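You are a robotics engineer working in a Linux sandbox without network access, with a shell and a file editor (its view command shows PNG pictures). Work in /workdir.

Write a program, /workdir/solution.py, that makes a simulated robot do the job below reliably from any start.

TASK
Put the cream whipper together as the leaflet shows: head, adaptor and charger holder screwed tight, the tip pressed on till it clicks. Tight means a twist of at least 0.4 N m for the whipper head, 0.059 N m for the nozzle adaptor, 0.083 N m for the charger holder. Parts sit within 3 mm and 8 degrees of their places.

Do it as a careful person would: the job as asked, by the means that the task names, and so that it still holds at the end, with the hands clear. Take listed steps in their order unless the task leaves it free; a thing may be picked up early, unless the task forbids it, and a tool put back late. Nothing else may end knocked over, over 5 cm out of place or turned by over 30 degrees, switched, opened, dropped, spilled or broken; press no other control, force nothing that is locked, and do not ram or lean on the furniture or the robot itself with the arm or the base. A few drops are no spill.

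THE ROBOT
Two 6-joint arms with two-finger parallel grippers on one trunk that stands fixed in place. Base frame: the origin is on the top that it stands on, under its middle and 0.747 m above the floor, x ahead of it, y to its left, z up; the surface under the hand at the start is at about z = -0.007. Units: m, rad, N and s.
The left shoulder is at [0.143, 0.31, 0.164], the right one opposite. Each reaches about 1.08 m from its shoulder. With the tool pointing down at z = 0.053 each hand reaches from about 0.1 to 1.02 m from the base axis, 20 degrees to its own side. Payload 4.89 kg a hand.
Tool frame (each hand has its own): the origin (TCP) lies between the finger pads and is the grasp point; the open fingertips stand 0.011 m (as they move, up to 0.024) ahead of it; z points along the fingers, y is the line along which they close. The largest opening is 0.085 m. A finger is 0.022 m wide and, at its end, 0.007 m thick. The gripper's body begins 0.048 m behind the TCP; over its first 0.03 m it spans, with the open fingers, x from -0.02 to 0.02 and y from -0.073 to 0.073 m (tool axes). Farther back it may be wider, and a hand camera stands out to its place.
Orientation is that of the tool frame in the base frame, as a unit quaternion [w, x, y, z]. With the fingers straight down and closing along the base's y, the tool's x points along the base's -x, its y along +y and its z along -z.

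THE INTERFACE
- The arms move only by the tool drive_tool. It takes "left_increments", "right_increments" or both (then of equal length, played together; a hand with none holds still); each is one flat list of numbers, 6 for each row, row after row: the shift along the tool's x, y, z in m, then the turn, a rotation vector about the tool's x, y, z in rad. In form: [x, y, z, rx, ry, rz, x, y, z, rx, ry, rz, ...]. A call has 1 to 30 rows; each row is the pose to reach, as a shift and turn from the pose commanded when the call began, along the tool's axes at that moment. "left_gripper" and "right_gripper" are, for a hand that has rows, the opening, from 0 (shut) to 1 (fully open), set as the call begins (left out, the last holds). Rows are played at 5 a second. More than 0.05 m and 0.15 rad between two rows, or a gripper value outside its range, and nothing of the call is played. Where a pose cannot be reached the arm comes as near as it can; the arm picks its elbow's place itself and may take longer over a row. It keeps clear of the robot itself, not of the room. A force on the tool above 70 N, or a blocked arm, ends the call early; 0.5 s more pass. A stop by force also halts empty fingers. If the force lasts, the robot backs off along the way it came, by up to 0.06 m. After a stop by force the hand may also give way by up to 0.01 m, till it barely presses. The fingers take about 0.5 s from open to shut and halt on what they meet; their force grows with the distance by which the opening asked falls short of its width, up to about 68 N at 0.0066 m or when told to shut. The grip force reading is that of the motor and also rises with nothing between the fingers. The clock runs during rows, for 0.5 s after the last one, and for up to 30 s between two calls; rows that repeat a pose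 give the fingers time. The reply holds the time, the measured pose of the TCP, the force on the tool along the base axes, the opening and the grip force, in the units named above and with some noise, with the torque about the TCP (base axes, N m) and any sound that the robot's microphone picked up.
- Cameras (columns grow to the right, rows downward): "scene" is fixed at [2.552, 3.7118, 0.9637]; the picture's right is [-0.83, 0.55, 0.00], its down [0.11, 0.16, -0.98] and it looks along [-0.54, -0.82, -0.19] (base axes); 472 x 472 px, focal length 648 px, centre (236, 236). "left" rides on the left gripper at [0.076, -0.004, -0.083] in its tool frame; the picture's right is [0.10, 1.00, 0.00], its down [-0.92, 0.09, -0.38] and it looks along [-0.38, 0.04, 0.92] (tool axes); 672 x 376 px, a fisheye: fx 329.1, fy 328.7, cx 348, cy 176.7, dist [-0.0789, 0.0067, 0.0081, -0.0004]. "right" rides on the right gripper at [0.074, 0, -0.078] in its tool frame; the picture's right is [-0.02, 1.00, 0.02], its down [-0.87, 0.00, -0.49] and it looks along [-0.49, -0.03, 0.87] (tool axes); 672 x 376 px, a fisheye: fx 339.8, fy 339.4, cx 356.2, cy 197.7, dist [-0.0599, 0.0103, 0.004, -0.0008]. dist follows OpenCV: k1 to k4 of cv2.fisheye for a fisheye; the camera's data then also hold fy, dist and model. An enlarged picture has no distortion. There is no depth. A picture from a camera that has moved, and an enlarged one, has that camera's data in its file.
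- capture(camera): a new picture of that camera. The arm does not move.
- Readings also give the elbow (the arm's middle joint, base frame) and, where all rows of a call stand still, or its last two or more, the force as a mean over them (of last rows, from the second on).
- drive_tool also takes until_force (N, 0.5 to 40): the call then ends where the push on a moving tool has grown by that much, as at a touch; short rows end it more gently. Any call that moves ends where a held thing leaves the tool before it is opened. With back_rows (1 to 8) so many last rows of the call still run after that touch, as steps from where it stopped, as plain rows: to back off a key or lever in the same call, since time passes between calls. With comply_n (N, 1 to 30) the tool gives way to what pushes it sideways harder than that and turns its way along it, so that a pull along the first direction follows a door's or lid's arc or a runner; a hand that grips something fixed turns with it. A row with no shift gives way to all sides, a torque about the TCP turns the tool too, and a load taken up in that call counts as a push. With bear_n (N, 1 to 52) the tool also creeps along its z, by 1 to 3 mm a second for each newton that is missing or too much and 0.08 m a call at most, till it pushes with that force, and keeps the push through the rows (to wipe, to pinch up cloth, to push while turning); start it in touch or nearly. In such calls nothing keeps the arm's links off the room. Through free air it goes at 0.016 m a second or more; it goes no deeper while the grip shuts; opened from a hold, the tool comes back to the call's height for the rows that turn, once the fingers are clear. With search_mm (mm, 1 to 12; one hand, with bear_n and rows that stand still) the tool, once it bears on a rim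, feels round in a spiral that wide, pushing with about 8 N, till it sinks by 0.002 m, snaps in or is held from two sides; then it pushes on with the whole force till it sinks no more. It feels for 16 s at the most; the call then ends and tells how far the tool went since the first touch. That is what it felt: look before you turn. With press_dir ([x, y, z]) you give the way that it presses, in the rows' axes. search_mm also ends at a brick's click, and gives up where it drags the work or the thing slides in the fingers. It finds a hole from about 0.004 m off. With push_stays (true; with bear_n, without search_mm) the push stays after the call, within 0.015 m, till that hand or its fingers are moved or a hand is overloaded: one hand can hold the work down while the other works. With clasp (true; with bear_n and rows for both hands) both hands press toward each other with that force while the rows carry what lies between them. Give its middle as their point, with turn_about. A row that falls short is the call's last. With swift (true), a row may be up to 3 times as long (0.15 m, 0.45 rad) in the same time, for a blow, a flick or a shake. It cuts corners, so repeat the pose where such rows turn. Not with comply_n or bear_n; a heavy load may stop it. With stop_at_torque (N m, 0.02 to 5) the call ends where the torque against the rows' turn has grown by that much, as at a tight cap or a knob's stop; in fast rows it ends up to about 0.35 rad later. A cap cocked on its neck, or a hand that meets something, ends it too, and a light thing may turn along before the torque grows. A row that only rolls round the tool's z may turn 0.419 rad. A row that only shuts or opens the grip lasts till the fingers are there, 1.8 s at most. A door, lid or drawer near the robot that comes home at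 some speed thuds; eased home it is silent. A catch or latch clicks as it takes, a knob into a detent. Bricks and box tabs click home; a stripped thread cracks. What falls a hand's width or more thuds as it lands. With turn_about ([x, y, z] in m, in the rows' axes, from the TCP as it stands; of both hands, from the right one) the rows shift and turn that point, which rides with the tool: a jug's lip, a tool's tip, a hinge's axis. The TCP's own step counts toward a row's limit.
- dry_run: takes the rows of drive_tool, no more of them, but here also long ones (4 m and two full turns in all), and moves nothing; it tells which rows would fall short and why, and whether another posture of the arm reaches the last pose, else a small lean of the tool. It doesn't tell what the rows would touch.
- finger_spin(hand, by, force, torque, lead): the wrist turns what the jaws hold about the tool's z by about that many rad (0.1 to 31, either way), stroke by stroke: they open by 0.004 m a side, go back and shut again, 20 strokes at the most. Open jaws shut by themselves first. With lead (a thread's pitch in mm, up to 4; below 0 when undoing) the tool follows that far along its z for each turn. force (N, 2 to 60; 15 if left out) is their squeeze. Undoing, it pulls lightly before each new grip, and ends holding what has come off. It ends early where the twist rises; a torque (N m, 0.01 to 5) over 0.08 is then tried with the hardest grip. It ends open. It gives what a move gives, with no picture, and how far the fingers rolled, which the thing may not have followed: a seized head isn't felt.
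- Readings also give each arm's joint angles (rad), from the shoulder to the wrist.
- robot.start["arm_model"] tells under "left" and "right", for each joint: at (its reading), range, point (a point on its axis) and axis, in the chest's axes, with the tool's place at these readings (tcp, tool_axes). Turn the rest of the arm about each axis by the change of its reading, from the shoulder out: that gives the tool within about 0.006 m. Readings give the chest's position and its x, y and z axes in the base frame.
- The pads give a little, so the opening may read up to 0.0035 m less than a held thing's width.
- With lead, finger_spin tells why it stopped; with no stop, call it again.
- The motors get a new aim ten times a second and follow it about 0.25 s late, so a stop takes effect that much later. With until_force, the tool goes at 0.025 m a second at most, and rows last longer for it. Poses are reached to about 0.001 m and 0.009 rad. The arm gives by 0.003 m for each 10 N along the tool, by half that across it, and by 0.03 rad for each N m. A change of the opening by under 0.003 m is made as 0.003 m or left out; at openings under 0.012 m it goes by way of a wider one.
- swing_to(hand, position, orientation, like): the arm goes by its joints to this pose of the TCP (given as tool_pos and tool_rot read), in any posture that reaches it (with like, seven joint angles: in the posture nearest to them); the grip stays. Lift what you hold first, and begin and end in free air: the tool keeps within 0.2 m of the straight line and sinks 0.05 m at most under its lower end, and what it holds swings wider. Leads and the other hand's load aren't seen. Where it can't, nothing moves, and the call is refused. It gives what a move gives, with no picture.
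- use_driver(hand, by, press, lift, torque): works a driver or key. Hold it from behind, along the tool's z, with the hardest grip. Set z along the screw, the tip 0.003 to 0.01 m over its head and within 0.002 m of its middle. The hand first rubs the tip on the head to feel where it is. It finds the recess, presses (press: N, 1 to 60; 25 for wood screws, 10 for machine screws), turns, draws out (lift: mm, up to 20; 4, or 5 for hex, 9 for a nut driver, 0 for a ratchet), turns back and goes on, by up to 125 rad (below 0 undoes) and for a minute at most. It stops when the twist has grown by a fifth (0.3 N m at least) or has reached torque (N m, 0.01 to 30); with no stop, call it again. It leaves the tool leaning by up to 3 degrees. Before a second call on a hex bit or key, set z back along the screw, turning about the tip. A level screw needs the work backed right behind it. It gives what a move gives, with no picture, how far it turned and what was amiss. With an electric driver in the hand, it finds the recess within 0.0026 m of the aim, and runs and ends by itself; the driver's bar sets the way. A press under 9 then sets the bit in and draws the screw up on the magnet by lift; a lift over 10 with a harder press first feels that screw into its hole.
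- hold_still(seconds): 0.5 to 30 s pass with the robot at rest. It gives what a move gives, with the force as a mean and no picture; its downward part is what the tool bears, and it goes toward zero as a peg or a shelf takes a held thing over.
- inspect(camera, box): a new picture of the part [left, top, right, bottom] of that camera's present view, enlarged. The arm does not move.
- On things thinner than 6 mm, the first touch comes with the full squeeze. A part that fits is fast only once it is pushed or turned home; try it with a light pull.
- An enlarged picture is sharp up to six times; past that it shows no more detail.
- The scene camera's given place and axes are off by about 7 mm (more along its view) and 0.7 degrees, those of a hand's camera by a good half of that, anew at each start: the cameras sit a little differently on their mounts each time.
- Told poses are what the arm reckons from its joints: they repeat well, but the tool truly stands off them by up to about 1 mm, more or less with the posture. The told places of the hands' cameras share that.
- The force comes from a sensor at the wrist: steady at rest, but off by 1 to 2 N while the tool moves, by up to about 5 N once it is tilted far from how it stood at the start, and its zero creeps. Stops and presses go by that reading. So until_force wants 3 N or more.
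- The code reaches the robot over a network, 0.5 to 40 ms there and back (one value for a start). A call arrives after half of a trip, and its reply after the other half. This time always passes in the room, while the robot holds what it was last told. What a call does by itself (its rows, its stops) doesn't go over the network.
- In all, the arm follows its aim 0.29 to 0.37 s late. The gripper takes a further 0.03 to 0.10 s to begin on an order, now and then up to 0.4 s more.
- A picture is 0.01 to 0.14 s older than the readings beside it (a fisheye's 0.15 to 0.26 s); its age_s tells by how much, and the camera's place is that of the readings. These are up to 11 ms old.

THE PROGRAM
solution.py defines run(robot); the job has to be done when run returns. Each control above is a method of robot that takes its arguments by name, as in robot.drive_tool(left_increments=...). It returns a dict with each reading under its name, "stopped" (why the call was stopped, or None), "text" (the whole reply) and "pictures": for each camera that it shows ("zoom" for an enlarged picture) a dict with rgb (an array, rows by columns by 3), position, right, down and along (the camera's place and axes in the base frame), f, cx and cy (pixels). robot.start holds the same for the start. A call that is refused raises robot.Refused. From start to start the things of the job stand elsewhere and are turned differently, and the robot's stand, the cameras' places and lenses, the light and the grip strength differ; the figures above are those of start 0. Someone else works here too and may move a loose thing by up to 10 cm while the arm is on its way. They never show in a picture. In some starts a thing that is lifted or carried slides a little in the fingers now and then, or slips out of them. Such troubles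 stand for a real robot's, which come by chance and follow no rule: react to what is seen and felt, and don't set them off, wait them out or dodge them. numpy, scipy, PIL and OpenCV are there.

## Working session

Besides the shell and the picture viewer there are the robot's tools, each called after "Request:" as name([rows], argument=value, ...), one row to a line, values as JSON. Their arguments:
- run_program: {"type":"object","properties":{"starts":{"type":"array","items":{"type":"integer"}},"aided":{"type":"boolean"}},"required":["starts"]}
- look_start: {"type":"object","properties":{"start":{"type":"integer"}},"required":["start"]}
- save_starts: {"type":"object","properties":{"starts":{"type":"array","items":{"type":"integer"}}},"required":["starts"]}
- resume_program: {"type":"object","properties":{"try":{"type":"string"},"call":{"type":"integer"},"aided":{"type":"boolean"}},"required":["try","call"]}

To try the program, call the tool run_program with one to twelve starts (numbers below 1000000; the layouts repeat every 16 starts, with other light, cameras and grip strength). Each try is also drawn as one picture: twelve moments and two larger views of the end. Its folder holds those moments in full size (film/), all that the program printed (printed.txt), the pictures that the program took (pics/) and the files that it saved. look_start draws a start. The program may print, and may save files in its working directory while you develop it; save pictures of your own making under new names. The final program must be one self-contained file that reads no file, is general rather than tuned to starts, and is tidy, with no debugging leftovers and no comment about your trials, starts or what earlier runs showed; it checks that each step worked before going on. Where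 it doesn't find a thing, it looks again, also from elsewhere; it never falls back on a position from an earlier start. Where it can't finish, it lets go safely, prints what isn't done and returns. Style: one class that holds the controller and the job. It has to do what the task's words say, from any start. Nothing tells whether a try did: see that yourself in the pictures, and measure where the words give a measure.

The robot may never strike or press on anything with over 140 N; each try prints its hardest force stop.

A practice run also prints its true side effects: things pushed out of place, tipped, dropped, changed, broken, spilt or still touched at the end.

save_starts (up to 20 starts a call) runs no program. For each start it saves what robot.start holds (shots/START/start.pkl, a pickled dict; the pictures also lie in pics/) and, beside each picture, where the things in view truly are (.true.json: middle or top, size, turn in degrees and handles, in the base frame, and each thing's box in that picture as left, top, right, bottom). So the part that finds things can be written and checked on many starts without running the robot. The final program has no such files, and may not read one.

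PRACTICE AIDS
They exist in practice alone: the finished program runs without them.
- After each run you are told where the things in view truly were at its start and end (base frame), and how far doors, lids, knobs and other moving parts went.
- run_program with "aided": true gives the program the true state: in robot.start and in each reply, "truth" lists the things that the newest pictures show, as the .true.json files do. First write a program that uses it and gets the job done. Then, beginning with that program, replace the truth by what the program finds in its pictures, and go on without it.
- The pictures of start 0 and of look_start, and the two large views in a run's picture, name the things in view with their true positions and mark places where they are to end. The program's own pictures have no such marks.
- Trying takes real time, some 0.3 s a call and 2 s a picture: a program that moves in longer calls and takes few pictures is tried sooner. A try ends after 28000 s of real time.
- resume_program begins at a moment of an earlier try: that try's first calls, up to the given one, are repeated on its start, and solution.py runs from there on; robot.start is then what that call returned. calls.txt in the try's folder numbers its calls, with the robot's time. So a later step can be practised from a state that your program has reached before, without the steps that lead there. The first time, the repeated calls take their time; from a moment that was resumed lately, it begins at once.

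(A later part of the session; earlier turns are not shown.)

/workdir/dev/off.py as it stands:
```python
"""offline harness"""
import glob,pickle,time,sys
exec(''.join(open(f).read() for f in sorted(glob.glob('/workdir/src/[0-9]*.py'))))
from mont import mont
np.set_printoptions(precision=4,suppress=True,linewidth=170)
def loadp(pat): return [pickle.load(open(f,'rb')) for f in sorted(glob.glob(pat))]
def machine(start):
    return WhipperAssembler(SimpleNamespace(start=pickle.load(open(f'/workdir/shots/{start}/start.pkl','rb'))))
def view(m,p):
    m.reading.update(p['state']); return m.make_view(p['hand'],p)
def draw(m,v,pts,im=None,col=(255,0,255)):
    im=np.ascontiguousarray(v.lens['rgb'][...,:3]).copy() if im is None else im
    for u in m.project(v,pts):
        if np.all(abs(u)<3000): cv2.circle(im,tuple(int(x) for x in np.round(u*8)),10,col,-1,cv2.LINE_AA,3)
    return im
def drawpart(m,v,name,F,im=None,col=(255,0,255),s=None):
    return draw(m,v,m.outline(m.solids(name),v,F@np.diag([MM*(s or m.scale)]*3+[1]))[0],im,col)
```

```bash
cd /workdir && cat src/30_find.py
```

```text
    # ------------------------------------------------------------------ the survey of the table

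    def look_round(self, hand, point):
        """Wide pictures to all sides, with the tool at a point."""
        views = []
        q = np.fmax.reduce(self.solve(hand, pose(point, -UP, heading(np.arange(3.0)))))
        for q[5] in np.linspace(-2.5, 2.5, 5) * (1 if self.joints(hand)[5] < 0 else -1):
            if self.travel(hand, q):
                self.rest()
                views.append(self.look(hand))
        return views

    def cover(self, view, balls):
        """The part of a wide picture that balls take up."""
        mask = np.zeros(view.size[::-1], np.uint8)
        rays = balls[:, :3] - view.camera[:3, 3]
        ahead = rays @ view.camera[:3, 2] > 0.13
        discs = pose(balls[ahead, :3], rays[ahead])
        ring = heading(np.arange(10) * np.pi / 5)
        rims = discs[:, None, :3, 3] + np.einsum("nij,kj->nki", discs[:, :3, :3], ring) * balls[ahead, 3, None, None]
        for rim in np.round(self.project(view, rims)).astype(np.int32):
            cv2.fillConvexPoly(mask, rim, 1)
        return mask > 0

    def robot_cover(self, view):
        """The part of a wide picture that shows the robot, or nothing."""
        mask = self.cover(view, np.vstack([self.mast()] + [self.arm_balls(hand) for hand in HANDS])).astype(np.uint8)
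        for low, high in self.hand_boxes(view.hand, view.opening)[:9]:
            points = placed(view.tool, grid(*np.linspace(low - MM, high + MM, 5).T))
            cv2.fillConvexPoly(mask, cv2.convexHull(self.project(view, points).astype(np.int32)), 1)
        rows, columns = np.indices(mask.shape)
        return (mask > 0) | (np.hypot(columns - view.lens["cx"], rows - view.lens["cy"]) > 0.98 * view.lens["f"])

    @staticmethod
    def bare(view):
        """Where a view shows the table's own colour."""
        red, blue, light = np.moveaxis(cv2.GaussianBlur(view.tone, (0, 0), 0.8), -1, 0)
        return (red > -0.09) & (red < 0.05) & (np.abs(blue) < 0.07) & (light > -0.6) & (light < 0.35)

    def gather(self, views, images, points):
        """At points, the mean of the views' images, and how many of the views see each point."""
        total, count = np.zeros(points.shape[:-1]), np.zeros(points.shape[:-1])
        for view, image in zip(views, images):
            layers = np.dstack([image * view.clear, view.clear]).astype(np.float32)
            value, seen = np.moveaxis(self.sample(layers, self.project(view, points), outside=0), -1, 0)
            total, count = total + value, count + seen
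        return total / np.maximum(count, 0.5), count

    def bare_map(self, views, height=0.0):
        return self.gather(views, [self.bare(view) for view in views], MAP + UP * (self.table + height))[0]

    def on_map(self, image, points):
        return self.sample(image.astype(np.float32), (points - MAP[0, 0])[..., 1::-1] / CELL, outside=0)

    def rule_out(self, views, balls):
        """Leaves out of the views what is already accounted for."""
        for view in views:
            view.clear &= ~self.cover(view, balls + [0, 0, 0, 0.004])

    def find_leaflet(self, views):
        """Finds the leaflet's stand by its straight foot, with bare table before it and at both ends."""
        bare = self.bare_map(views)
        cells = np.dstack(np.meshgrid(np.arange(0, 0.8, CELL), np.arange(-0.8, 0.8, CELL), [self.table], indexing="ij"))
        best = None
        for angle in np.radians(np.arange(-100, 100, 1.5)):
            frame = motion(turn=UP * angle)
            turned = self.on_map(bare, placed(frame, cells))
            strip, patch = ndimage.uniform_filter(turned, (5, 95)), ndimage.uniform_filter(turned, 5)
            ends = np.minimum(np.roll(patch, 62, 1), np.roll(patch, -62, 1))
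            score = (np.roll(strip, 5, 0) - strip - np.roll(strip, -10, 0) + 0.5 * ends)[5:]
            row, column = np.unravel_index(np.argmax(score), score.shape)
            if best is None or score.max() > best[0]:
                covered = column - 65 + np.nonzero(turned[row + 6, column - 65:column + 66] < 0.3)[0]
                best = score.max(), frame[:3, 0], placed(frame, cells[row + 2, covered])
        score, back, foot = best
        if score < 0.7:
            raise RuntimeError("the leaflet is not in sight")
        width = np.linalg.norm(foot[-1] - foot[0])
        sheet = foot[0] + grid(np.linspace(0, 1, 22), np.linspace(0, 1, 17)) @ [foot[-1] - foot[0],
                                                                                 width * (0.44 * back + 0.63 * UP)]
        self.leaflet = np.column_stack([sheet + 0.008 * back, np.full(len(sheet), 0.016)])
        return back

    def find_table(self, views, back):
        """Finds how far the table reaches, and the wall behind the leaflet."""
        labels = ndimage.label(ndimage.binary_opening(self.bare_map(views) > 0.6, iterations=3))[0]
        region = labels == 1 + np.argmax(np.bincount(labels.ravel())[1:])
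        top = np.zeros(region.shape, np.uint8)
        cv2.fillConvexPoly(top, cv2.convexHull(np.argwhere(region)[:, ::-1].astype(np.int32)), 1)
        self.edge_distance = ndimage.distance_transform_edt(top) * CELL
        normals = heading(np.arctan2(back[1], back[0]) + np.linspace(-0.3, 0.3, 41))
        normal = normals[np.argmin((MAP[region] @ normals.T).max(0))]
        above = ndimage.binary_opening(self.bare_map(views, 0.1) * top > 0.6, iterations=2)
        self.walls = [(normal, np.percentile(MAP[above] @ normal, 99.9) - 0.01)]

    def find_clutter(self, views):
        """Fills with balls whatever else lies or stands on the table."""
        self.clutter = np.zeros((0, 4))
        images = [(view.tone[..., 0] > 0.07) | (view.tone[..., 2] < -0.7) for view in views]
        from_plates = ndimage.distance_transform_edt(self.floor(MAP) == self.table) * CELL
        in_reach = (np.linalg.norm(MAP, axis=2) < 0.78) & (MAP[..., 0] > -0.05)
        for height in (0.015, 0.058):
            share, count = self.gather(views, images, MAP + UP * (self.table + height))
            inside = in_reach & (self.edge_distance > 1.8 * height) & (from_plates > 0.8 * height)
            solid = ndimage.binary_opening((share > 0.75) & (count > 1.5) & inside)
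            labels = ndimage.label(solid)[0]
            solid &= np.bincount(labels.ravel())[labels] > 35
            levels = self.table + np.arange(height - 0.005, 0, -0.012)
            points = MAP[::2, ::2][solid[::2, ::2]][:, None] + UP * levels[:, None]
            balls = np.insert(points.reshape(-1, 3), 3, 0.007, axis=1)
            self.clutter = np.vstack([self.clutter, balls])
            self.rule_out(views, balls)

    def sightings(self, name, views):
        """Points at which the views may show a part, the likeliest first."""
        radius, length = self.radius(name), self.length(name)
        bare, count = self.gather(views, [self.bare(view) for view in views], MAP + UP * self.table)
        seen = (count > 0.5) & (self.floor(MAP) == self.table)
        apart = ndimage.uniform_filter(bare * seen, 30) / (ndimage.uniform_filter(1.0 * seen, 30) + 0.05)
        if name in ("bottle", "head"):
            images, heights = [~self.bare(view) for view in views], [length, 0.04]
        else:
            images, heights = [self.likeness(name, view.tone) for view in views], [min(radius, length), 0.7 * length]
        scores = []
        for height, weight in zip(heights, (1, 0.7)):
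            share, count = self.gather(views, images, MAP + UP * (self.table + height))
            share = share * count / (count + 0.5)
            blur = min(radius, 0.02) * 0.55 / CELL
            scores.append(weight * (ndimage.gaussian_filter(share, blur) - ndimage.gaussian_filter(share, 3 * blur + 4)))
        score = np.max(scores, 0) * np.minimum(apart, 0.6) * (self.edge_distance > 0)
        peaks = (score == ndimage.maximum_filter(score, 15)) & (score > max(0.02, 0.3 * score.max()))
        points = []
        for peak in np.argwhere(peaks)[np.argsort(-score[peaks])[:4]]:
            near = np.linalg.norm(MAP - MAP[tuple(peak)], axis=2) < max(length, 2 * radius) * 0.6
            weights = np.maximum(score[near] - 0.6 * score[tuple(peak)], 0)
            points.append(np.average(MAP[near], 0, weights) + UP * self.table)
        return points

    # ------------------------------------------------------------------ close looks

    def viewpoints(self, hand, point, height, without):
        """Two postures from which a camera sees a point from opposite sides, and how good they are."""
        lean, bearing, roll = grid([0, 0.35, 0.7], np.arange(8) * np.pi / 4, np.arange(12) * np.pi / 6)[84:].T
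        along = heading(bearing) * np.tan(lean)[:, None] - UP
        frames = pose(point - along * height, along, heading(roll))
        q = self.solve(hand, frames)
        room = self.clearance(hand, q, self.obstacles(hand), OPEN)
        frames, q, lean, room = (values[room > 0.008] for values in (frames, q, lean, room))
        if len(q) < 2:
            return -np.inf, None
        rays = unit((frames @ self.mount[hand])[:, :3, 3] - point)
        balls = self.obstacles(hand, without)
        nearest = np.clip(rays @ (balls[:, :3] - point).T, 0.03, height)[..., None] * rays[:, None]
        sight = (np.linalg.norm(point + nearest - balls[:, :3], axis=2) - balls[:, 3]).min(1)
        merit = 30 * np.minimum(room, 0.025) + 30 * np.minimum(sight, 0.02) - lean
        merit += self.random.normal(size=len(q)) * self.variety
        pairs = (merit[:, None] + merit - 0.5 * frames[:, :3, 0] @ frames[:, :3, 0].T
                 + 2 * np.minimum(np.linalg.norm(rays[:, None] - rays, axis=2), 0.5)
                 - 0.03 * (np.abs(q - self.joints(hand)).sum(1)[:, None] + np.abs(q[:, None] - q).sum(2)))
        return pairs.max(), q[list(np.unravel_index(np.argmax(pairs), pairs.shape))]

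    def look_at(self, hands, point, radius, height, without=()):
        """Enlarged pictures of a ball round a point from two sides, by the hand that gets there best."""
        options = [(*self.viewpoints(hand, point, height, without), hand) for hand in hands]
        _, postures, hand = max(options, key=lambda option: option[0])
        if postures is None:
            raise RuntimeError("no camera gets near enough")
        views = []
        for q in postures:
            self.go(hand, q, low=True)
            self.set_jaws(hand, OPEN)
            views.append(self.zoom(hand, point, radius))
        return views

    def attitudes(self, name):
        """The ways in which a part can come to rest, as frames with its middle over the origin."""
        ups = {"bottle": [UP, (1, 0, 0)], "gasket": [UP, -UP, (1, 0, 0), (0.4, 0, 1), (0.4, 0, -1)],
               "head": [UP, -UP, (0, 0.4, -1), (0, -0.4, -1), *heading(np.radians(np.arange(-30, 211, 30)))]}
        frames = []
        for up in ups.get(name, [UP, -UP, (1, 0, 0)]):
            frame = np.linalg.inv(pose(UP * self.length(name) / 2, up, (0.1, 1, 0.2)))
            frame = shifted(frame, -UP * self.lowest_point(name, frame))
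            turns = 1 if name != "head" and abs(frame[2, 2]) > 0.99 else 18 if name in ("head", "gasket") else 60
            frames += [motion(turn=UP * angle) @ frame for angle in np.arange(turns) * 2 * np.pi / turns]
        return frames

    def edge_maps(self, name, view):
        """For eight directions, a reduced picture of how near an edge is that might be the part's."""
        def reduced(image):
            return cv2.resize(image, None, fx=1 / 3, fy=1 / 3, interpolation=cv2.INTER_AREA)

        down, across = np.gradient(reduced(view.colour), axis=(0, 1))
        like = self.likeness(name, reduced(view.tone))
        weight = 1 if like is None else 0.2 + 0.8 * cv2.dilate(like, np.ones((5, 5)))
        maps = []
        for x, y, _ in heading(np.arange(8) * np.pi / 8):
            slope, askew = (np.linalg.norm(a * across + b * down, axis=2) for a, b in ((x, y), (y, -x)))
            strength = np.maximum(slope - 1.2 * askew - 1, 0)
            maps.append(cv2.GaussianBlur(cv2.dilate(weight * strength / (strength + 5), np.ones((3, 3))), (0, 0), 1.2))
        return np.pad(maps, ((0, 0), (1, 1), (1, 1)))

    def rough_matches(self, name, views, point):
        """The resting frames near a point in which a part's outline best matches the views' edges."""
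        steps = np.arange(-15, 16) * 1.5 * MM
        shifts = grid(steps, steps, [0, 0.007, 0.014])
        maps = [self.edge_maps(name, view) for view in views]
        matches = []
        for frame in shifted(np.array(self.attitudes(name)), point):
            score = np.zeros(len(shifts))
            for view, edges in zip(views, maps):
                points, tangents, _, _ = self.outline(self.solids(name), view, frame @ np.diag([MM * self.scale] * 3 + [1]))
                points, tangents = points[::2], tangents[::2]
                pixels = self.project(view, points)
                x, y = (self.project(view, points + 0.01 * tangents) - pixels).T
                direction = np.round(np.arctan2(-x, y) * 8 / np.pi).astype(int) % 8
                slopes = np.array([self.project(view, points + MM * axis) - pixels for axis in np.eye(3)]) / MM
                cells = np.clip((pixels + np.tensordot(shifts, slopes, 1) + 3.5) / 3, 0, view.size // 3 + 1).astype(int)
                score += edges[direction, cells[..., 1], cells[..., 0]].sum(1) / (len(points) + 10)
            score *= np.where(shifts[:, 2] > 0, 0.85, 1)
            matches.append((score.max(), shifted(frame, shifts[np.argmax(score)])))
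        return [frame for _, frame in sorted(matches, key=lambda match: -match[0])[:4]]

    def refine(self, name, views, frame, loose=False, sizing=0.0):
        """Fits a part that rests on the table or, if loose, may lean on something."""
        turn = 0.08 if name == "head" or abs(frame[2, 2]) < 0.999 else 0
        spread = [2 * MM, 2 * MM, 2 * MM * loose, 0.1 * loose, 0.1 * loose, turn, sizing]
        return self.fit_solids(views, self.solids(name), frame, pose(self.middle(name, frame)), spread)

    def recognise(self, name, views, point):
        """A part's frame near a point, the quality of its fit and its scale."""
        sizing = 0.03 if name == "gasket" and "bottle" not in self.parts else 0
        fits = [self.refine(name, views, frame, sizing=sizing) for frame in self.rough_matches(name, views, point)]
        flat = max(fits, key=lambda fit: fit[1] * (1 if self.lowest_point(name, fit[0]) < self.table + 3 * MM else 0.85))
        leaning = self.refine(name, views, flat[0], loose=True, sizing=sizing)
        return leaning if 0.8 * leaning[1] > flat[1] else flat

    def find(self, name, views):
        """Takes close looks at the places where the views may show a part; tells whether it is there."""
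        hands = [hand for hand in HANDS if not self.held[hand]]
        radius = max(self.length(name) / 2, 1.2 * self.radius(name)) + 0.022
        for point in self.sightings(name, views):
            middle = point + UP * (0.07 if name == "bottle" else 0.015)
            try:
                close = self.look_at(hands, middle, radius, 0.15)
            except RuntimeError:
                continue
            frame, quality, scale = self.recognise(name, close, point)
            if quality > LEAST_FIT[name]:
                self.parts[name], self.scale = frame, scale
                self.rule_out(views, self.part_balls(name, frame))
                return True
        return False

    def sight(self, hand, name):
        """Measures a part afresh from where the hand is."""
        self.rest()
        frame = self.parts.pop(name)
        frame, quality, _ = self.refine(name, [self.zoom_on(hand, name, frame)], frame)
        if quality < LEAST_FIT[name]:
            raise RuntimeError(f"the {name} is no longer where it was")
        self.parts[name] = frame

    def zoom_on(self, hand, name, frame):
        return self.zoom(hand, self.middle(name, frame), max(0.6 * self.length(name), 1.5 * self.radius(name)) + 0.006)
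```

```bash
cd /workdir && cat src/40_handle.py; cat dev/devmix.py; cat dev/x.sh dev/xr.sh dev/mk.sh dev/pr.sh
```

```text
    # ------------------------------------------------------------------ choosing grips and places

    def room(self, hand, frames, balls, opening, closed=None):
        return self.clearance(hand, self.solve(hand, frames), balls, opening, closed, table_slack=0.01)

    def grips(self, name):
        """Tool frames that take a part as it lies, the kind of each grip, and how good it is."""
        frame, axis = self.parts[name], self.parts[name][:3, 2]
        lowest, first, last = np.array(GRIPS[name]) * MM * self.scale
        radius = self.radius(name)
        tip = self.fingertip(2 * radius)
        kinds = grid(np.radians(np.arange(0, 360, 15)), np.linspace(lowest, last, 5))
        kind, roll = grid(np.arange(len(kinds)), np.radians(np.arange(0, 360, 15))).T
        kind, roll = kind.astype(int), roll[:, None]
        lean, height = kinds[kind, :1], kinds[kind, 1:]
        level = frame[:3, 0] if abs(axis[2]) > 0.7 else unit(np.cross(axis, UP))
        across = np.cos(roll) * level + np.sin(roll) * np.cross(axis, level)
        inward = np.cross(axis, across)
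        along = np.sin(lean) * inward - np.cos(lean) * axis
        front = frame[:3, 3] + height * axis + 9 * MM * np.sin(lean) * inward
        keep = (along[:, 2] < -0.33) & (np.abs(across[:, 2]) < (0.55 if name == "head" else 0.2))
        if name == "head":
            keep &= np.abs(across @ frame[:3, 1]) < 0.75
        tools, kind = pose(front - tip * along, along, np.cross(across, along))[keep], kind[keep]
        corners = grid([-0.011, 0.011], [-radius - 0.016, radius + 0.016], [tip])
        bottom = (tools[:, 2, :3] @ corners.T).min(1) + tools[:, 2, 3]
        tools = shifted(tools, UP * np.maximum(self.lowest_point(name, frame) + 1.5 * MM - bottom, 0)[:, None])

        def in_tools(points):
            return np.einsum("nji,nkj->nki", tools[:, :3, :3], points - tools[:, None, :3, 3])

        line = in_tools(placed(frame, np.linspace(first, last, 30)[:, None] * UP))
        on_pad = (np.abs(line[..., 0]) < 0.011) & (line[..., 2] < tip - MM) & (line[..., 2] > tip - 0.037)
        contact = on_pad.mean(1) * (last - first)
        balls = self.part_balls(name, frame)
        local = in_tools(balls[:, :3])
        on_palm = np.any((np.abs(local[..., 0]) < 0.02 + balls[:, 3]) & (local[..., 2] - balls[:, 3] < -0.046), 1)
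        merit = (np.minimum(contact / min(last - first, 0.018), 1) - 0.5 * (1 + tools[:, 2, 2])
                 - np.abs(tools[:, 2, 1]) + 0.3 * np.minimum(tools[:, :3, 0] @ axis, 0))
        if name == "head":
            merit -= 0.3 * np.abs(tools[:, :3, 1] @ frame[:3, 1])
        keep = (contact > min(5 * MM, 0.4 * (last - first))) & ~on_palm
        return tools[keep], kind[keep], merit[keep]

    def lowest_point(self, name, frame):
        heights = []
        for solid, local in self.solids(name):
            axis, foot = frame[:3, :3] @ local[:3, 2], placed(frame, local[:3, 3] * MM * self.scale)
            heights.append(foot[2] + np.min(self.profile(solid) @ [-np.hypot(*axis[:2]), axis[2]]))
        return min(heights)

    def free_grips(self, hand, name, balls):
        """Of each kind of grip the best one for which there is room, best first: (score, kind, tool frame)."""
        tools, kinds, merit = self.grips(name)
        width = 2 * self.radius(name)
        room = np.minimum(self.room(hand, tools, balls, width + JAW_PLAY, width),
                          self.room(hand, shifted(tools, UP * self.hover(name)), balls, width + 2 * JAW_PLAY))
        roll = np.abs(np.nan_to_num(self.solve(hand, tools)[:, 5]))
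        score = merit + np.minimum(room, 0.01) * 100 - 0.05 * roll + self.random.normal(size=len(tools)) * self.variety
        best = {}
        for i in np.argsort(-score):
            if room[i] > 0.001:
                best.setdefault(kinds[i], (score[i], kinds[i], tools[i]))
        return list(best.values())

    def hover(self, name):
        """How far above its grip the hand waits to look at a part."""
        return 0.07 if name in ("bottle", "head") else 0.05

    def seat(self, name, stage):
        """Where a part's foot is when it can first touch (stage 0), rests by itself (1) or is home (2)."""
        base, offset, *heights = SEATS[name]
        return placed(self.parts[base], np.array([offset, 0, heights[stage]]) * MM * self.scale)

    def choose_transfer(self, hand, name, other_arm):
        """The best way for a hand to take a part and to hold it on its seat: (score, pick, place) or None."""
        balls = np.vstack([self.surroundings([name]), other_arm])
        at_seat = np.vstack([self.surroundings([name, "bottle"]), other_arm]) if name == "gasket" else balls
        seats = pose(self.seat(name, 1), UP, heading(np.radians(np.arange(0, 360, 10))))
        lift, width = self.seat(name, 0) - self.seat(name, 1) + UP * 0.02, 2 * self.radius(name)
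        best = None
        for score, kind, pick in self.free_grips(hand, name, balls):
            if best and score + 1 < best[0] + 0.1:
                break
            if name in ("gasket", "head") and kind != 0:
                continue
            places = seats @ np.linalg.inv(self.parts[name]) @ pick
            q = self.solve(hand, places)
            room = np.minimum(self.room(hand, places, at_seat, width + JAW_PLAY, width),
                              self.room(hand, shifted(places, lift), balls, width + JAW_PLAY))
            effort = np.abs(q - self.solve(hand, pick)).max(1) + np.abs(q[:, 4] - np.pi / 2)
            total = np.where(room > 0.001, score + np.minimum(room, 0.01) * 100 - 0.08 * effort, -np.inf)
            if total.max() > (best[0] if best else -np.inf):
                best = total.max(), pick, places[np.argmax(total)]
        return best

    def holds(self, hand, site):
        """Frames in which a hand can steady the bottle at a site and leave the other room to work, best first."""
        balls = self.surroundings(self.fitted)
        styles = np.array([(0, 0.072, 1), (0.14, 0.062, 1), (0.42, 0.075, -1)])
        style, bearing = grid(np.arange(len(styles)), np.radians(np.arange(0, 360, 10))).T
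        tilt, height, camera_side = styles[style.astype(int)].T[..., None]
        along = heading(bearing) * np.cos(tilt) - UP * np.sin(tilt)
        frames = pose(site + UP * height - along * 0.012, along, UP * camera_side)
        room = np.minimum(self.room(hand, frames, balls, OPEN, 2 * self.radius("bottle")),
                          self.room(hand, shifted(frames, -along * STAND_OFF), balls, OPEN))
        turning = pose(site + UP * 0.14 * self.scale, -UP, heading(np.radians(np.arange(0, 360, 15))))
        turning = self.solve(OTHER[hand], np.concatenate([turning, shifted(turning, UP * 0.09)]))
        turning = turning[~np.isnan(turning[:, 0])]
        if len(turning) < 42 or self.clearance(OTHER[hand], turning, balls, OPEN).min() < 0.006:
            return []
        found = []
        for frame, gap in zip(frames[room > 0.004], room[room > 0.004]):
            arm = self.arm_balls(hand, self.solve(hand, frame), 2 * self.radius("bottle"))
            gap = min(gap, self.clearance(OTHER[hand], turning, arm, 0.075).min())
            if gap > 0.004:
                found.append((min(gap, 0.012) + 0.004 * frame[2, 0], frame))
        return [frame for _, frame in sorted(found, key=lambda item: -item[0])]

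import pickle, time
np.set_printoptions(precision=4, suppress=True, linewidth=170)
class Dev(WhipperAssembler):
    n=0; calls=0; verbose=False
    def __init__(s,robot):
        s.truth={}; s.tag=''; s.note(robot.start); super().__init__(robot)
    def note(s,r):
        for t in r.get('truth') or []: s.truth[t['name'].split()[-1]]=t
    def call(s,control,**k):
        r=super().call(control,**k); s.note(r); s.calls+=1
        extra=[l for l in r['text'].split('\n') if not l.startswith(('left_','right_','time_s','chest','head pan','left joints','right joints')) and 'of its own' not in l and l]
        opts={a:b for a,b in k.items() if 'increments' not in a}
        h=k.get('hand') or ('left' if 'left_increments' in k else 'right' if 'right_increments' in k else None)
        if h and (extra or s.verbose or opts): s.show(h,f'  #{s.calls} {control} {opts} {extra}')
        return r
    def show(s,h,tag=''):
        r=s.reading
        print(tag,h[0].upper(),r[h+'_tool_pos'],'F',r[h+'_force'],'M',r[h+'_ft_torque'],'w',r[h+'_grip_width'],r[h+'_finger_force'],'q6',r[h+'_joint angles'][6])
    def keep(s,h,p,tag):
        p=dict(p,hand=h,tag=tag,tool=s.tool(h),width=s.width(h),state={k:v for k,v in s.reading.items() if k not in('pictures','text','truth')},truth=dict(s.truth))
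        pickle.dump(p,open(f'p{s.n:03d}_{tag}.pkl','wb')); s.n+=1; return p
    def true_frame(s,n):
        t=s.truth[n]; c=np.array(t['centre'],float); a=np.radians(t['yaw'])
        if n=='head': return pose(np.r_[c[:2],t['foot_top_z'][0]]-heading(a+np.pi/2)*(t['size'][1]-t['size'][0])/2,UP,heading(a))
        if t['tilt']<30: return pose(np.r_[c[:2],t['foot_top_z'][0]])
        return pose(c-heading(a)*t['size'][2]/2,heading(a),UP)
    def true_world(s):
        s.scale=s.truth['bottle']['size'][2]/.122; s.table=s.truth['bottle']['foot_top_z'][0]
        for n in PROFILES:
            if n in s.truth: s.parts[n]=s.true_frame(n)
        t=s.truth['leaflet']; F=pose(t['centre'],UP,heading(np.radians(t['yaw']))); w,d,h=t['size']
        g=grid(np.linspace(-.5,.5,20),np.linspace(-.5,.5,16)); P=placed(F,np.c_[g[:,0]*w,g[:,1]*d,g[:,1]*h])
        s.leaflet=np.c_[P,np.full(len(P),.02)]
        if 'board' in s.truth: 
            t=s.truth['board']; w,d,h=t['size']; P=placed(pose(t['centre'],UP,heading(np.radians(t['yaw']))),grid(np.linspace(-1,1,14)*(w/2-.006),np.linspace(-1,1,6)*(d/2-.006),[0])); s.clutter=np.c_[P,np.full(len(P),.009)]
    def say(s,*names):
        for n in names: t=s.truth[n]; print('   TRUE',n,t['centre'],'yaw',t['yaw'],'tilt',t['tilt'],t['foot_top_z'])
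#!/bin/bash
cd /workdir/dev; ./mk.sh ../src/[0-5]*.py devmix.py exp.py "$@"
#!/bin/bash
# xr.sh run files : build with the state of that run
cd /workdir/dev; r=$1; shift; echo "STATE='$(base64 -w0 ../runs/$r/state.pkl)'" > /tmp/state.py; ./x.sh /tmp/state.py "$@"
#!/bin/bash
cd /workdir/dev; cat "$@" > ../solution.py
#!/bin/bash
cat /workdir/runs/$1/printed.txt | sed 's/; the commanded pose[^]]*//; s/drive_tool //; s/stopped in row/STOP/; s/_gripper/_g/; s/\([0-9]\.[0-9]\{4\}\)[0-9]*/\1/g; s/the force on the tool changed by as much as was asked/force/; s/the torque grew by the amount asked/torque/; s/ (left hand)//; s/ (right hand)//; s/{} \[\] //; s/, /,/g' | cut -c1-${2:-260}
```

```bash
cd /workdir && cat dev/exp.py; cat dev/e15.py; cat dev/e21.py; cat dev/sv.py
```

```text
class Exp(Dev):
    def setup(s,sign):
        s.truth.setdefault('adaptor',{'centre':[.106,.025,.003+s.truth['bottle']['foot_top_z'][0]+.006],'size':[.019,.019,.038],'yaw':-166,'tilt':90})
        s.true_world()
        for n,k in sign.items():
            F=s.parts[n]; c=placed(F,UP*s.length(n)/2); a=F[:3,2]*k; s.parts[n]=pose(c-a*s.length(n)/2,a,UP)
        for h in HANDS: s.slide(h,shifted(s.tool(h),UP*max(0,.37-s.tool(h)[2,3])))
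        for h in sorted(HANDS,key=lambda h:-s.tool(h)[1,3]*MIRROR[h][1]):
            print(s.travel(h,pose(np.array([.24,-.25,.38])*MIRROR[h],-UP,(-1,0,0))))
        for h in HANDS:
            s.rest(); v=s.look(h); t=v.tone[::4,::4].reshape(-1,3); t=t[(t[:,0]<-.08)&(t[:,1]<-.03)]; s.table_tone[h]=np.median(t,0)
            s.mount[h],q=s.fit_mount([s.zoom(h,placed(s.tool(h),[0,y*.046,-.005]),.028) for y in(-1,1)]); print(h,s.table_tone[h],q)
    def snap(s,h,P,r,tag):
        s.rest(); v=s.zoom(h,P,r); s.keep(h,v.lens,tag); return v
    def see(s,h,n,z=0):
        F=s.parts[n]; mid=placed(F,UP*s.length(n)*(.9 if n in('bottle','head') else .5)); lying=abs(F[2,2])<.5
        v=s.snap(h,mid,{'bottle':.045,'head':.045,'gasket':.032}.get(n,s.length(n)*.6+.005),n)
        G,q,_=s.fit_solids([v],s.solids(n),F,pose(mid),[2*MM,2*MM,z*MM,0,0,.1*(lying or n=='head'),0])
        print('see',n,'q %.2f'%q,G[:3,3]*1e3,(G-F)[:3,3]*1e3); s.parts[n]=G; return G
    def inhand(s,h):
        g=s.held[h]; n=g.name; T=s.tool(h); F=T@g.frame
        v=s.snap(h,placed(F,UP*s.length(n)/2),max(.03,s.length(n)*.6,s.radius(n)*1.6),n+'_held')
        G,q,_=s.fit_solids([v],s.solids(n),F,T@motion((0,0,.015)),[1*MM,.4*MM,1*MM,.01,.05,.03*(n=='head'),0])
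        print('held',n,'q %.2f'%q,step_between(T@motion(g.frame[:3,3]),T@motion(g.frame[:3,3])@np.linalg.inv(motion(g.frame[:3,3]))@np.linalg.inv(T)@G@np.linalg.inv(g.frame)@motion(g.frame[:3,3]))*[1e3,1e3,1e3,57,57,57]); g.frame=np.linalg.inv(T)@G
    def best(s,h,F,without,opening,closed=None):
        q=s.solve(h,F); c=s.clearance(h,q,s.obstacles(h,without),opening,closed,table_slack=.05)
        c=np.minimum(c,.012)-.001*np.abs(np.nan_to_num(q[:,5])); i=np.argmax(c); print('clear',c[i]); return F[i]
    def toppick(s,h,n,tipz,width,squeeze,angles=None):
        ang=np.radians(np.arange(0,360,15)) if angles is None else angles
        G=s.best(h,pose(s.parts[n][:3,3]+UP*(tipz+s.fingertip(width)),-UP,heading(ang)),[n],width+.016,width)
        s.set_jaws(h,OPEN); assert s.travel(h,shifted(G,UP*.07)); old=s.parts[n]; new=s.see(h,n); G=new@np.linalg.inv(old)@G
        s.set_jaws(h,width+.016); s.settle_at(h,G); s.set_jaws(h,max(0,width-squeeze)); s.rest(); s.show(h,'grip')
        s.held[h]=SimpleNamespace(name=n,frame=np.linalg.inv(s.tool(h))@s.parts[n],carried=True)
        s.slide(h,shifted(G,UP*.07)); s.inhand(h); s.show(h,'lifted'); s.say(n)
    def hold(s,h,az,tilt,height,up):
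        z=heading(np.radians(az))*np.cos(np.radians(tilt))-UP*np.sin(np.radians(tilt))
        G=pose(s.parts['bottle'][:3,3]+UP*height-z*.012,z,UP*up)
        assert s.travel(h,shifted(G,-z*.05)); s.settle_at(h,G); s.set_jaws(h,0); s.rest(); s.show(h,'hold')
    def over(s,h,P,angles=None,without=()):
        g=s.held[h]; ang=np.radians(np.arange(0,360,15)) if angles is None else angles
        return s.best(h,pose(P,UP,heading(ang))@np.linalg.inv(g.frame),['bottle','gasket','head',*without],s.width(h)+.01,s.width(h))
    def watch(s,h,tag,*names):
        s.snap(h,s.parts['bottle'][:3,3]+UP*.155,.05,tag); s.say(*names)
    KEYS=('parts','scale','table','leaflet','clutter','mount','table_tone','held','truth')
    def dump(s): pickle.dump({k:getattr(s,k) for k in s.KEYS},open('state.pkl','wb')); print('calls',s.calls)
    def restore(s):
        import base64
        s.__dict__.update(pickle.loads(base64.b64decode(STATE)))
    def align(s,h,G,tol=.0003):
        s.slide(h,G)
        for k in range(8):
            T=s.tool(h); e=(G-T)[:3,3]
            if np.linalg.norm(e[:2])<tol: break
            s.drive(h,[np.r_[e*[.7,.7,0]@T[:3,:3],0,0,0]]*2)
        print('align',k,e*1e3)
    def down(s,h,dist,speed=.01,**k):
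        n=int(np.clip(np.ceil(abs(dist)*5/speed),1,30)); return s.drive(h,np.outer(np.arange(1,n+1)/n,np.r_[-dist*UP@s.tool(h)[:3,:3],0,0,0]),**k)
    def see2(s,h,n,height,z=0):
        P=s.parts[n][:3,3]+UP*height; ang=np.radians(np.arange(0,360,15)); F=pose(P,-UP,heading(ang)); c=s.clearance(h,s.solve(h,F),s.obstacles(h),OPEN)
        i=np.argmax(np.minimum(c,np.roll(c,12))); vs=[]; s.set_jaws(h,OPEN); F0=s.parts[n]
        mid=placed(F0,UP*s.length(n)*(.9 if n in('bottle','head') else .5))
        for j in (i,(i+12)%24):
            assert s.travel(h,F[j],low=True); vs.append(s.snap(h,mid,{'bottle':.045,'head':.04,'gasket':.032}.get(n,s.length(n)*.6+.005),n))
        G,q,sc=s.fit_solids(vs,s.solids(n),F0,pose(mid),[2*MM,2*MM,1.5*MM,0,0,.1*(n=='head'),0])
        print('see2',n,'q %.2f'%q,G[:3,3]*1e3,(G-F0)[:3,3]*1e3); s.parts[n]=G; return G
    def bottom(s,h): return (s.tool(h)@s.held[h].frame)[:3,3]
    def standup(s,n,at):
        F=s.parts[n]; a=F[:3,2]; w=2*s.radius(n); best=None
        spots=grid(np.arange(.15,.45,.03),np.arange(-.1,.3,.03),[s.table])
        for h in ('left',):
          ob=s.obstacles(h,[n]); room=(np.linalg.norm(spots[:,None,:2]-ob[ob[:,2]<.2,:2],axis=2)-ob[ob[:,2]<.2,3]).min(1); sp=spots[np.argsort(-room)[:12]]
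          for al,up in ((50,1),(58,1),(45,1),(35,-1),(30,-1)):
            z=-UP*np.cos(np.radians(al))-a*np.sin(np.radians(al)); G=pose(placed(F,UP*at)-z*(s.fingertip(w)-.004),z,UP*up)
            G=shifted(G,UP*max(0,s.table+.0015-placed(G,grid([-.011,.011],[0],[s.fingertip(w)]))[:,2].min()))
            c=s.clearance(h,s.solve(h,G),ob,w+.014,w,table_slack=.004)[0]
            if c<.002: continue
            g=grid(np.arange(len(sp)),np.radians(np.arange(0,360,20))); rel=np.linalg.inv(G)@F
            T=pose(sp[g[:,0].astype(int)],UP,heading(g[:,1]))@np.linalg.inv(rel); q=s.solve(h,T); c2=s.clearance(h,q,ob,w+.014,w,table_slack=.004)
            sc=np.minimum(c2,.01)-.001*np.abs(np.nan_to_num(q-s.solve(h,G))).max(1); i=np.argmax(sc)
            if best is None or sc[i]>best[0]: best=(sc[i],h,G,T[i]@rel,al,up)
        print('standup',n,best[0],best[4:]); _,h,G,goal=best[:4]
        s.set_jaws(h,.06); assert s.travel(h,shifted(G,UP*.04)); G=s.see(h,n)@np.linalg.inv(F)@G
        s.set_jaws(h,w+.014); s.slide(h,G); s.set_jaws(h,0); s.held[h]=SimpleNamespace(name=n,frame=np.linalg.inv(s.tool(h))@s.parts[n],carried=True)
        s.slide(h,shifted(G,UP*.05)); s.inhand(h)
        assert s.travel(h,shifted(goal@np.linalg.inv(s.held[h].frame),UP*.02)); s.inhand(h); T=goal@np.linalg.inv(s.held[h].frame)
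        s.slide(h,shifted(T,UP*.004)); s.down(h,.008,.005,until_force=3); print('bottom',s.bottom(h)); s.look(h); s.say(n)
        s.set_jaws(h,w+.014); s.held[h]=None; s.parts[n]=goal; s.slide(h,shifted(T,-T[:3,2]*.06)); s.look(h); s.say(n)
    def fetch(s,h,n,pick,hover):
        for k in range(5):
            try:
                if abs(s.parts[n][2,2])<.5: s.standup(n,{'adaptor':.019,'holder':.045,'tip':.024,'charger':.04,'piston':.016}[n])
                pick(); assert s.width(h)>.003
                G=hover(); assert s.travel(h,shifted(G,UP*.03)); s.inhand(h); assert s.width(h)>.003
                return G
            except (RuntimeError,AssertionError) as e:
                import traceback; print('LOST',n,repr(e),traceback.extract_tb(e.__traceback__)[-1].line[:80])
                s.held[h]=None; s.set_jaws(h,OPEN); s.travel(h,pose([.3,.1,.35],-UP,(-1,0,0))); s.call('hold_still',seconds=5); s.look(h); s.say(n); s.parts[n]=s.true_frame(n)
                if abs(s.parts[n][2,2])<.5:
                    F=s.parts[n]; c=placed(F,UP*s.length(n)/2); s.travel(h,s.best(h,pose(c+UP*.09,-UP,heading(np.arange(0,6.2,.3))),[],OPEN)); v=s.snap(h,c,s.length(n)*.6+.005,n)
                    s.parts[n]=max((s.fit_solids([v],s.solids(n),pose(c-a*s.length(n)/2,a,UP),pose(c),[2*MM,2*MM,0,0,0,.1,0]) for a in (F[:3,2],-F[:3,2])),key=lambda r:r[1])[0]
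    def port(s,p): return placed(s.parts['head'],(PORTS[p]*MM*s.scale,0,s.length(p)))
    def goal(s,h,P):
        g=s.held[h].frame; return pose(P,UP,(s.tool(h)@g)[:3,0])@np.linalg.inv(g)
    def bring(s,h,n):
        r=s.choose_transfer(h,n,s.arm_balls(OTHER[h])); _,pick,place=r; w=2*s.radius(n); print('transfer',n,r[0],np.degrees(np.arccos(-pick[2,2])),np.degrees(np.arccos(-place[2,2])),place[2,0])
        grip=np.linalg.inv(pick)@s.parts[n]; s.set_jaws(h,w+2*JAW_PLAY); assert s.travel(h,shifted(pick,UP*s.hover(n)))
        pick=s.see(h,n)@np.linalg.inv(grip); s.set_jaws(h,w+JAW_PLAY); s.slide(h,pick,.025,until_force=6); s.set_jaws(h,0)
        s.held[h]=SimpleNamespace(name=n,frame=np.linalg.inv(s.tool(h))@s.parts[n],carried=True); s.lower(h,-.05); s.inhand(h)
        assert s.travel(h,shifted(place,s.seat(n,0)-s.seat(n,1)+UP*.02)); s.inhand(h)
        s.align(h,s.goal(h,s.seat(n,0)+UP*.004)); s.snap(h,s.seat(n,0),.05,'w'); s.watch(OTHER[h],'a0',n)
        s.touch(h,(s.seat(n,0)-s.seat(n,2))[2]+.006); print('foot',s.bottom(h)-s.parts['head'][:3,3],s.bottom(h)-s.seat(n,1)); s.watch(OTHER[h],'a1',n)
    def regrip(s,h,n,tipz):
        w=2*s.radius(n); s.set_jaws(h,w+JAW_PLAY); s.held[h]=None; s.parts[n]=pose(s.seat(n,1)); s.watch(OTHER[h],'a2',n); s.lower(h,-.04)
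        F=pose(s.seat(n,1)+UP*(tipz+s.fingertip(w)),-UP,heading(np.radians(np.arange(0,360,15)))); G=s.best(h,F,[n,'piston','charger'],w+JAW_PLAY,w)
        assert s.travel(h,shifted(G,UP*.04)); s.align(h,shifted(G,UP*.01)); s.lower(h,.01); s.set_jaws(h,0); s.watch(OTHER[h],'a3',n)
def run(robot):
    d=Exp(robot); d.setup({'holder':1,'adaptor':-1,'tip':-1}); W,H='left','right'
    print(d.travel(H,d.tucked(.3)))
    d.see2(W,'bottle',.18)
    d.hold(H,110,0,.072,1); B=d.see2(W,'bottle',.18)[:3,3]; d.say('bottle')
    G=d.fetch(W,'gasket',lambda:d.toppick(W,'gasket',.0055,.044,.044),lambda:d.over(W,B+UP*(.122-.0065)))
    d.align(W,shifted(G,UP*.010)); d.down(W,.012,until_force=4); print(d.bottom(W))
    d.set_jaws(W,.054); d.held[W]=None; d.down(W,-.012,.1); d.set_jaws(W,.03); d.drive(W,np.zeros((8,6)),bear_n=45); d.watch(H,'g2','gasket')
    d.down(W,-.03,.1); d.set_jaws(W,OPEN); d.parts['gasket']=pose(B+UP*.1155)
    G=d.fetch(W,'head',lambda:d.toppick(W,'head',.006,.0542,.06,np.arctan2(*d.parts['head'][1::-1,0])+np.array([np.pi/2,-np.pi/2])),lambda:d.over(W,B+UP*.125)@motion(turn=(0,0,-2.8)))
    G=d.goal(W,B+UP*.125)
    d.align(W,shifted(G,UP*.003))
    d.down(W,.02,until_force=5); print(d.bottom(W)); d.watch(H,'h1','head','gasket')
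    for k in range(9):
        a=np.pi*(1.5 if k==0 else 1)
        stop=d.roll(W,a,.3 if k<4 else .1,sink=.0004*a,stop_at_torque=.3)['stopped']
        d.look(H); d.say('head')
        if stop: break
        T=d.tool(W); d.set_jaws(W,.068); d.slide(W,shifted(T,UP*.034)); d.roll(W,-np.pi); d.align(W,pose(np.r_[B[:2],T[2,3]],-UP,-T[:3,0]),.0005); d.set_jaws(W,0)
    d.verbose=True
    for k in range(16):
        d.drive(W,[[0,0,0,0,0,.02]]*3)
        if abs(d.reading['left_ft_torque'][2])>.6: break
    d.rest(); d.show(W); d.show(H); d.watch(H,'h2','head','bottle'); d.verbose=False
    d.parts['head']=d.tool(W)@d.held[W].frame; d.parts['head']=pose(d.parts['head'][:3,3],UP,d.parts['head'][:3,0]); d.held[W]=None
    d.set_jaws(W,.068); d.slide(W,shifted(d.tool(W),UP*.06)); d.see2(W,'head',.09); d.say('head','gasket','bottle')
    d.dump()
def run(robot):
    d=Exp(robot); d.show=lambda *a:None
    for h in HANDS: d.slide(h,shifted(d.tool(h),UP*max(0,.37-d.tool(h)[2,3])))
    order=sorted(HANDS,key=lambda h:-d.tool(h)[1,3]*MIRROR[h][1])
    for h in order: assert d.travel(h,pose(np.array([.24,-.15,.38])*MIRROR[h],-UP,(-1,0,0)))
    for h in HANDS:
        d.rest()
        for y in(-1,1): d.keep(h,d.zoom(h,placed(d.tool(h),[0,y*.046,-.005]),.028).lens,'finger')
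        q=d.joints(h)
        for r in np.linspace(-2.5,2.5,5)*-np.sign(q[5]):
            q[5]=r; assert d.travel(h,q); d.rest(); d.keep(h,d.look(h).lens,'survey')
exec(open('off.py').read()); sys.path.insert(0,'/workdir/dbg'); from truth import truth
import os
def survey_data(s,run='040'):
    m=machine(s); P=loadp(f'/workdir/runs/{run}_start{s}/*survey.pkl'); V=[view(m,p) for p in P]
    for h in HANDS:
        t=np.vstack([m.sample(v.tone,m.project(v,grid(np.arange(.1,.4,.01),np.arange(-.3,.3,.01),[0])))[m.sample(v.clear.astype(np.float32),m.project(v,grid(np.arange(.1,.4,.01),np.arange(-.3,.3,.01),[0])),0)>.9] for v in V if v.hand==h])
        m.table_tone[h]=np.median(t,0)
        m.mount[h],q=m.fit_mount([view(m,p) for p in loadp(f'/workdir/runs/{run}_start{s}/*finger.pkl') if p['hand']==h])
    V=[view(m,p) for p in P]; m.truth=P[-1]['truth']
    return m,V
SET=(0,1,3,4,7,8,9,11,12,14)
def show(a): return np.ascontiguousarray(np.clip(a,0,255).astype(np.uint8)[::-1,::-1])
```

```bash
cd /workdir && cat dev/off.py; cat dev/t9.py; cat dev/t3.py; cat dev/t4.py | head -60; cat dbg/truth.py; ls runs | tail -30
```

```text
"""offline harness"""
import glob,pickle,time,sys
exec(''.join(open(f).read() for f in sorted(glob.glob('/workdir/src/[0-9]*.py'))))
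from mont import mont
np.set_printoptions(precision=4,suppress=True,linewidth=170)
def loadp(pat): return [pickle.load(open(f,'rb')) for f in sorted(glob.glob(pat))]
def machine(start):
    return WhipperAssembler(SimpleNamespace(start=pickle.load(open(f'/workdir/shots/{start}/start.pkl','rb'))))
def view(m,p):
    m.reading.update(p['state']); return m.make_view(p['hand'],p)
def draw(m,v,pts,im=None,col=(255,0,255)):
    im=np.ascontiguousarray(v.lens['rgb'][...,:3]).copy() if im is None else im
    for u in m.project(v,pts):
        if np.all(abs(u)<3000): cv2.circle(im,tuple(int(x) for x in np.round(u*8)),10,col,-1,cv2.LINE_AA,3)
    return im
def drawpart(m,v,name,F,im=None,col=(255,0,255),s=None):
    return draw(m,v,m.outline(m.solids(name),v,F@np.diag([MM*(s or m.scale)]*3+[1]))[0],im,col)
exec(open('sv.py').read()); exec(open('devmix.py').read())
for s in SET:
    m,V=survey_data(s); back=m.find_leaflet(V); m.find_table(V,back); m.rule_out(V,m.leaflet)
    for n in PARTS: m.rule_out(V,m.part_balls(n,Dev.true_frame(m,n)))
    m.find_clutter(V); c=m.truth['board']['centre']; far=np.linalg.norm(m.clutter[:,:2]-c[:2],axis=1)>.09
    print(s,'wall %.0f %.2f'%(np.degrees(np.arctan2(*m.walls[0][0][1::-1])),m.walls[0][1]),len(m.clutter),far.sum(),[[round(m.clearance(h,np.array([b,-.2,.95,.75,1.57,0]),m.surroundings())[0]*1e3) for b in (-.3,0,.3,.6)] for h in HANDS])
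exec(open('off.py').read()); exec(open('devmix.py').read())
sys.path.insert(0,'/workdir/dbg'); from truth import truth,start
def world(s):
    st=start(s); st['truth']=list(truth(s).values()); d=Dev(SimpleNamespace(start=st)); d.true_world(); return d
if __name__=='__main__':
  for s in range(16):
    d=world(s); B=d.parts['bottle'][:3,3]
    out=[]
    for helper in HANDS:
        worker=OTHER[helper]
        g=grid(np.radians(np.arange(0,360,10)),np.radians([0,8,16,24]),[.045,.06,.075],[1,-1])
        z=heading(g[:,0])*np.cos(g[:,1:2])-UP*np.sin(g[:,1:2])
        F=pose(B+UP*g[:,2:3]-z*.012,z,UP*g[:,3:4])
        q=d.solve(helper,F)
        c=d.clearance(helper,q,d.surroundings(['bottle']),OPEN,.057)
        c2=d.clearance(helper,d.solve(helper,shifted(F,-z*.05)),d.surroundings(),OPEN)
        c=np.minimum(c,c2)
        W=pose(B+UP*.136*d.scale,-UP,heading(np.radians(np.arange(0,360,15))))
        qw=d.solve(worker,W)
        best=[]
        for i in np.nonzero(c>.003)[0]:
            cw=d.clearance(worker,qw,np.vstack([d.surroundings(['bottle']),d.arm_balls(helper,q[i],.057)]),.065,.054)
            best.append(((cw>.005).sum(),round(min(c[i],np.median(cw))*1e3),tuple(np.r_[np.degrees(g[i,:2]),g[i,2]*1e3,g[i,3]].round().astype(int).tolist())))
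        best.sort(reverse=True)
        print(s,B[:2].round(2),helper,len(best),[(int(a),b,c) for a,b,c in best[:3]])
__name__='x'; exec(open('t3.py').read())
for s in map(int,sys.argv[1:]):
    d=world(s); B=d.parts['bottle'][:3,3]
    for helper in HANDS:
        t=time.time(); H=d.holds(helper,B); print(s,B[:2].round(2),helper,len(H),'%.1fs'%(time.time()-t))
        if not H: continue
        arm=d.arm_balls(helper,d.solve(helper,H[0]),.057); out=[]
        for n in PARTS[1:]:
            if n not in d.parts: continue
            t=time.time(); r=d.choose_transfer(OTHER[helper],n,arm)
            out.append(f'{n} '+(f'{r[0]:.2f} t{np.degrees(np.arccos(-r[1][2,2])):.0f} p{np.degrees(np.arccos(-r[2][2,2]))*np.sign(r[2][2,0]):.0f}' if r else 'NONE')+' %.1fs'%(time.time()-t))
        print('    ',' | '.join(out))
import json,pickle,glob
def truth(s):
    seen={}
    for f in glob.glob(f'/workdir/shots/{s}/pics/*.true.json'):
        for t in json.load(open(f))['things']: seen[t['name']]=t
    return seen
def start(s): return pickle.load(open(f'/workdir/shots/{s}/start.pkl','rb'))
020_start18
021_start18
022_start18
023_start18
024_start18
025_start18
026_start18
027_start18
028_start18
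029_start18
030_start18
031_start18
032_start18
033_start18
034_start18
035_start18
036_start18
037_start18
038_start18
039_start18
040_start0
040_start1
040_start11
040_start12
040_start14
040_start3
040_start4
040_start7
040_start8
040_start9
```

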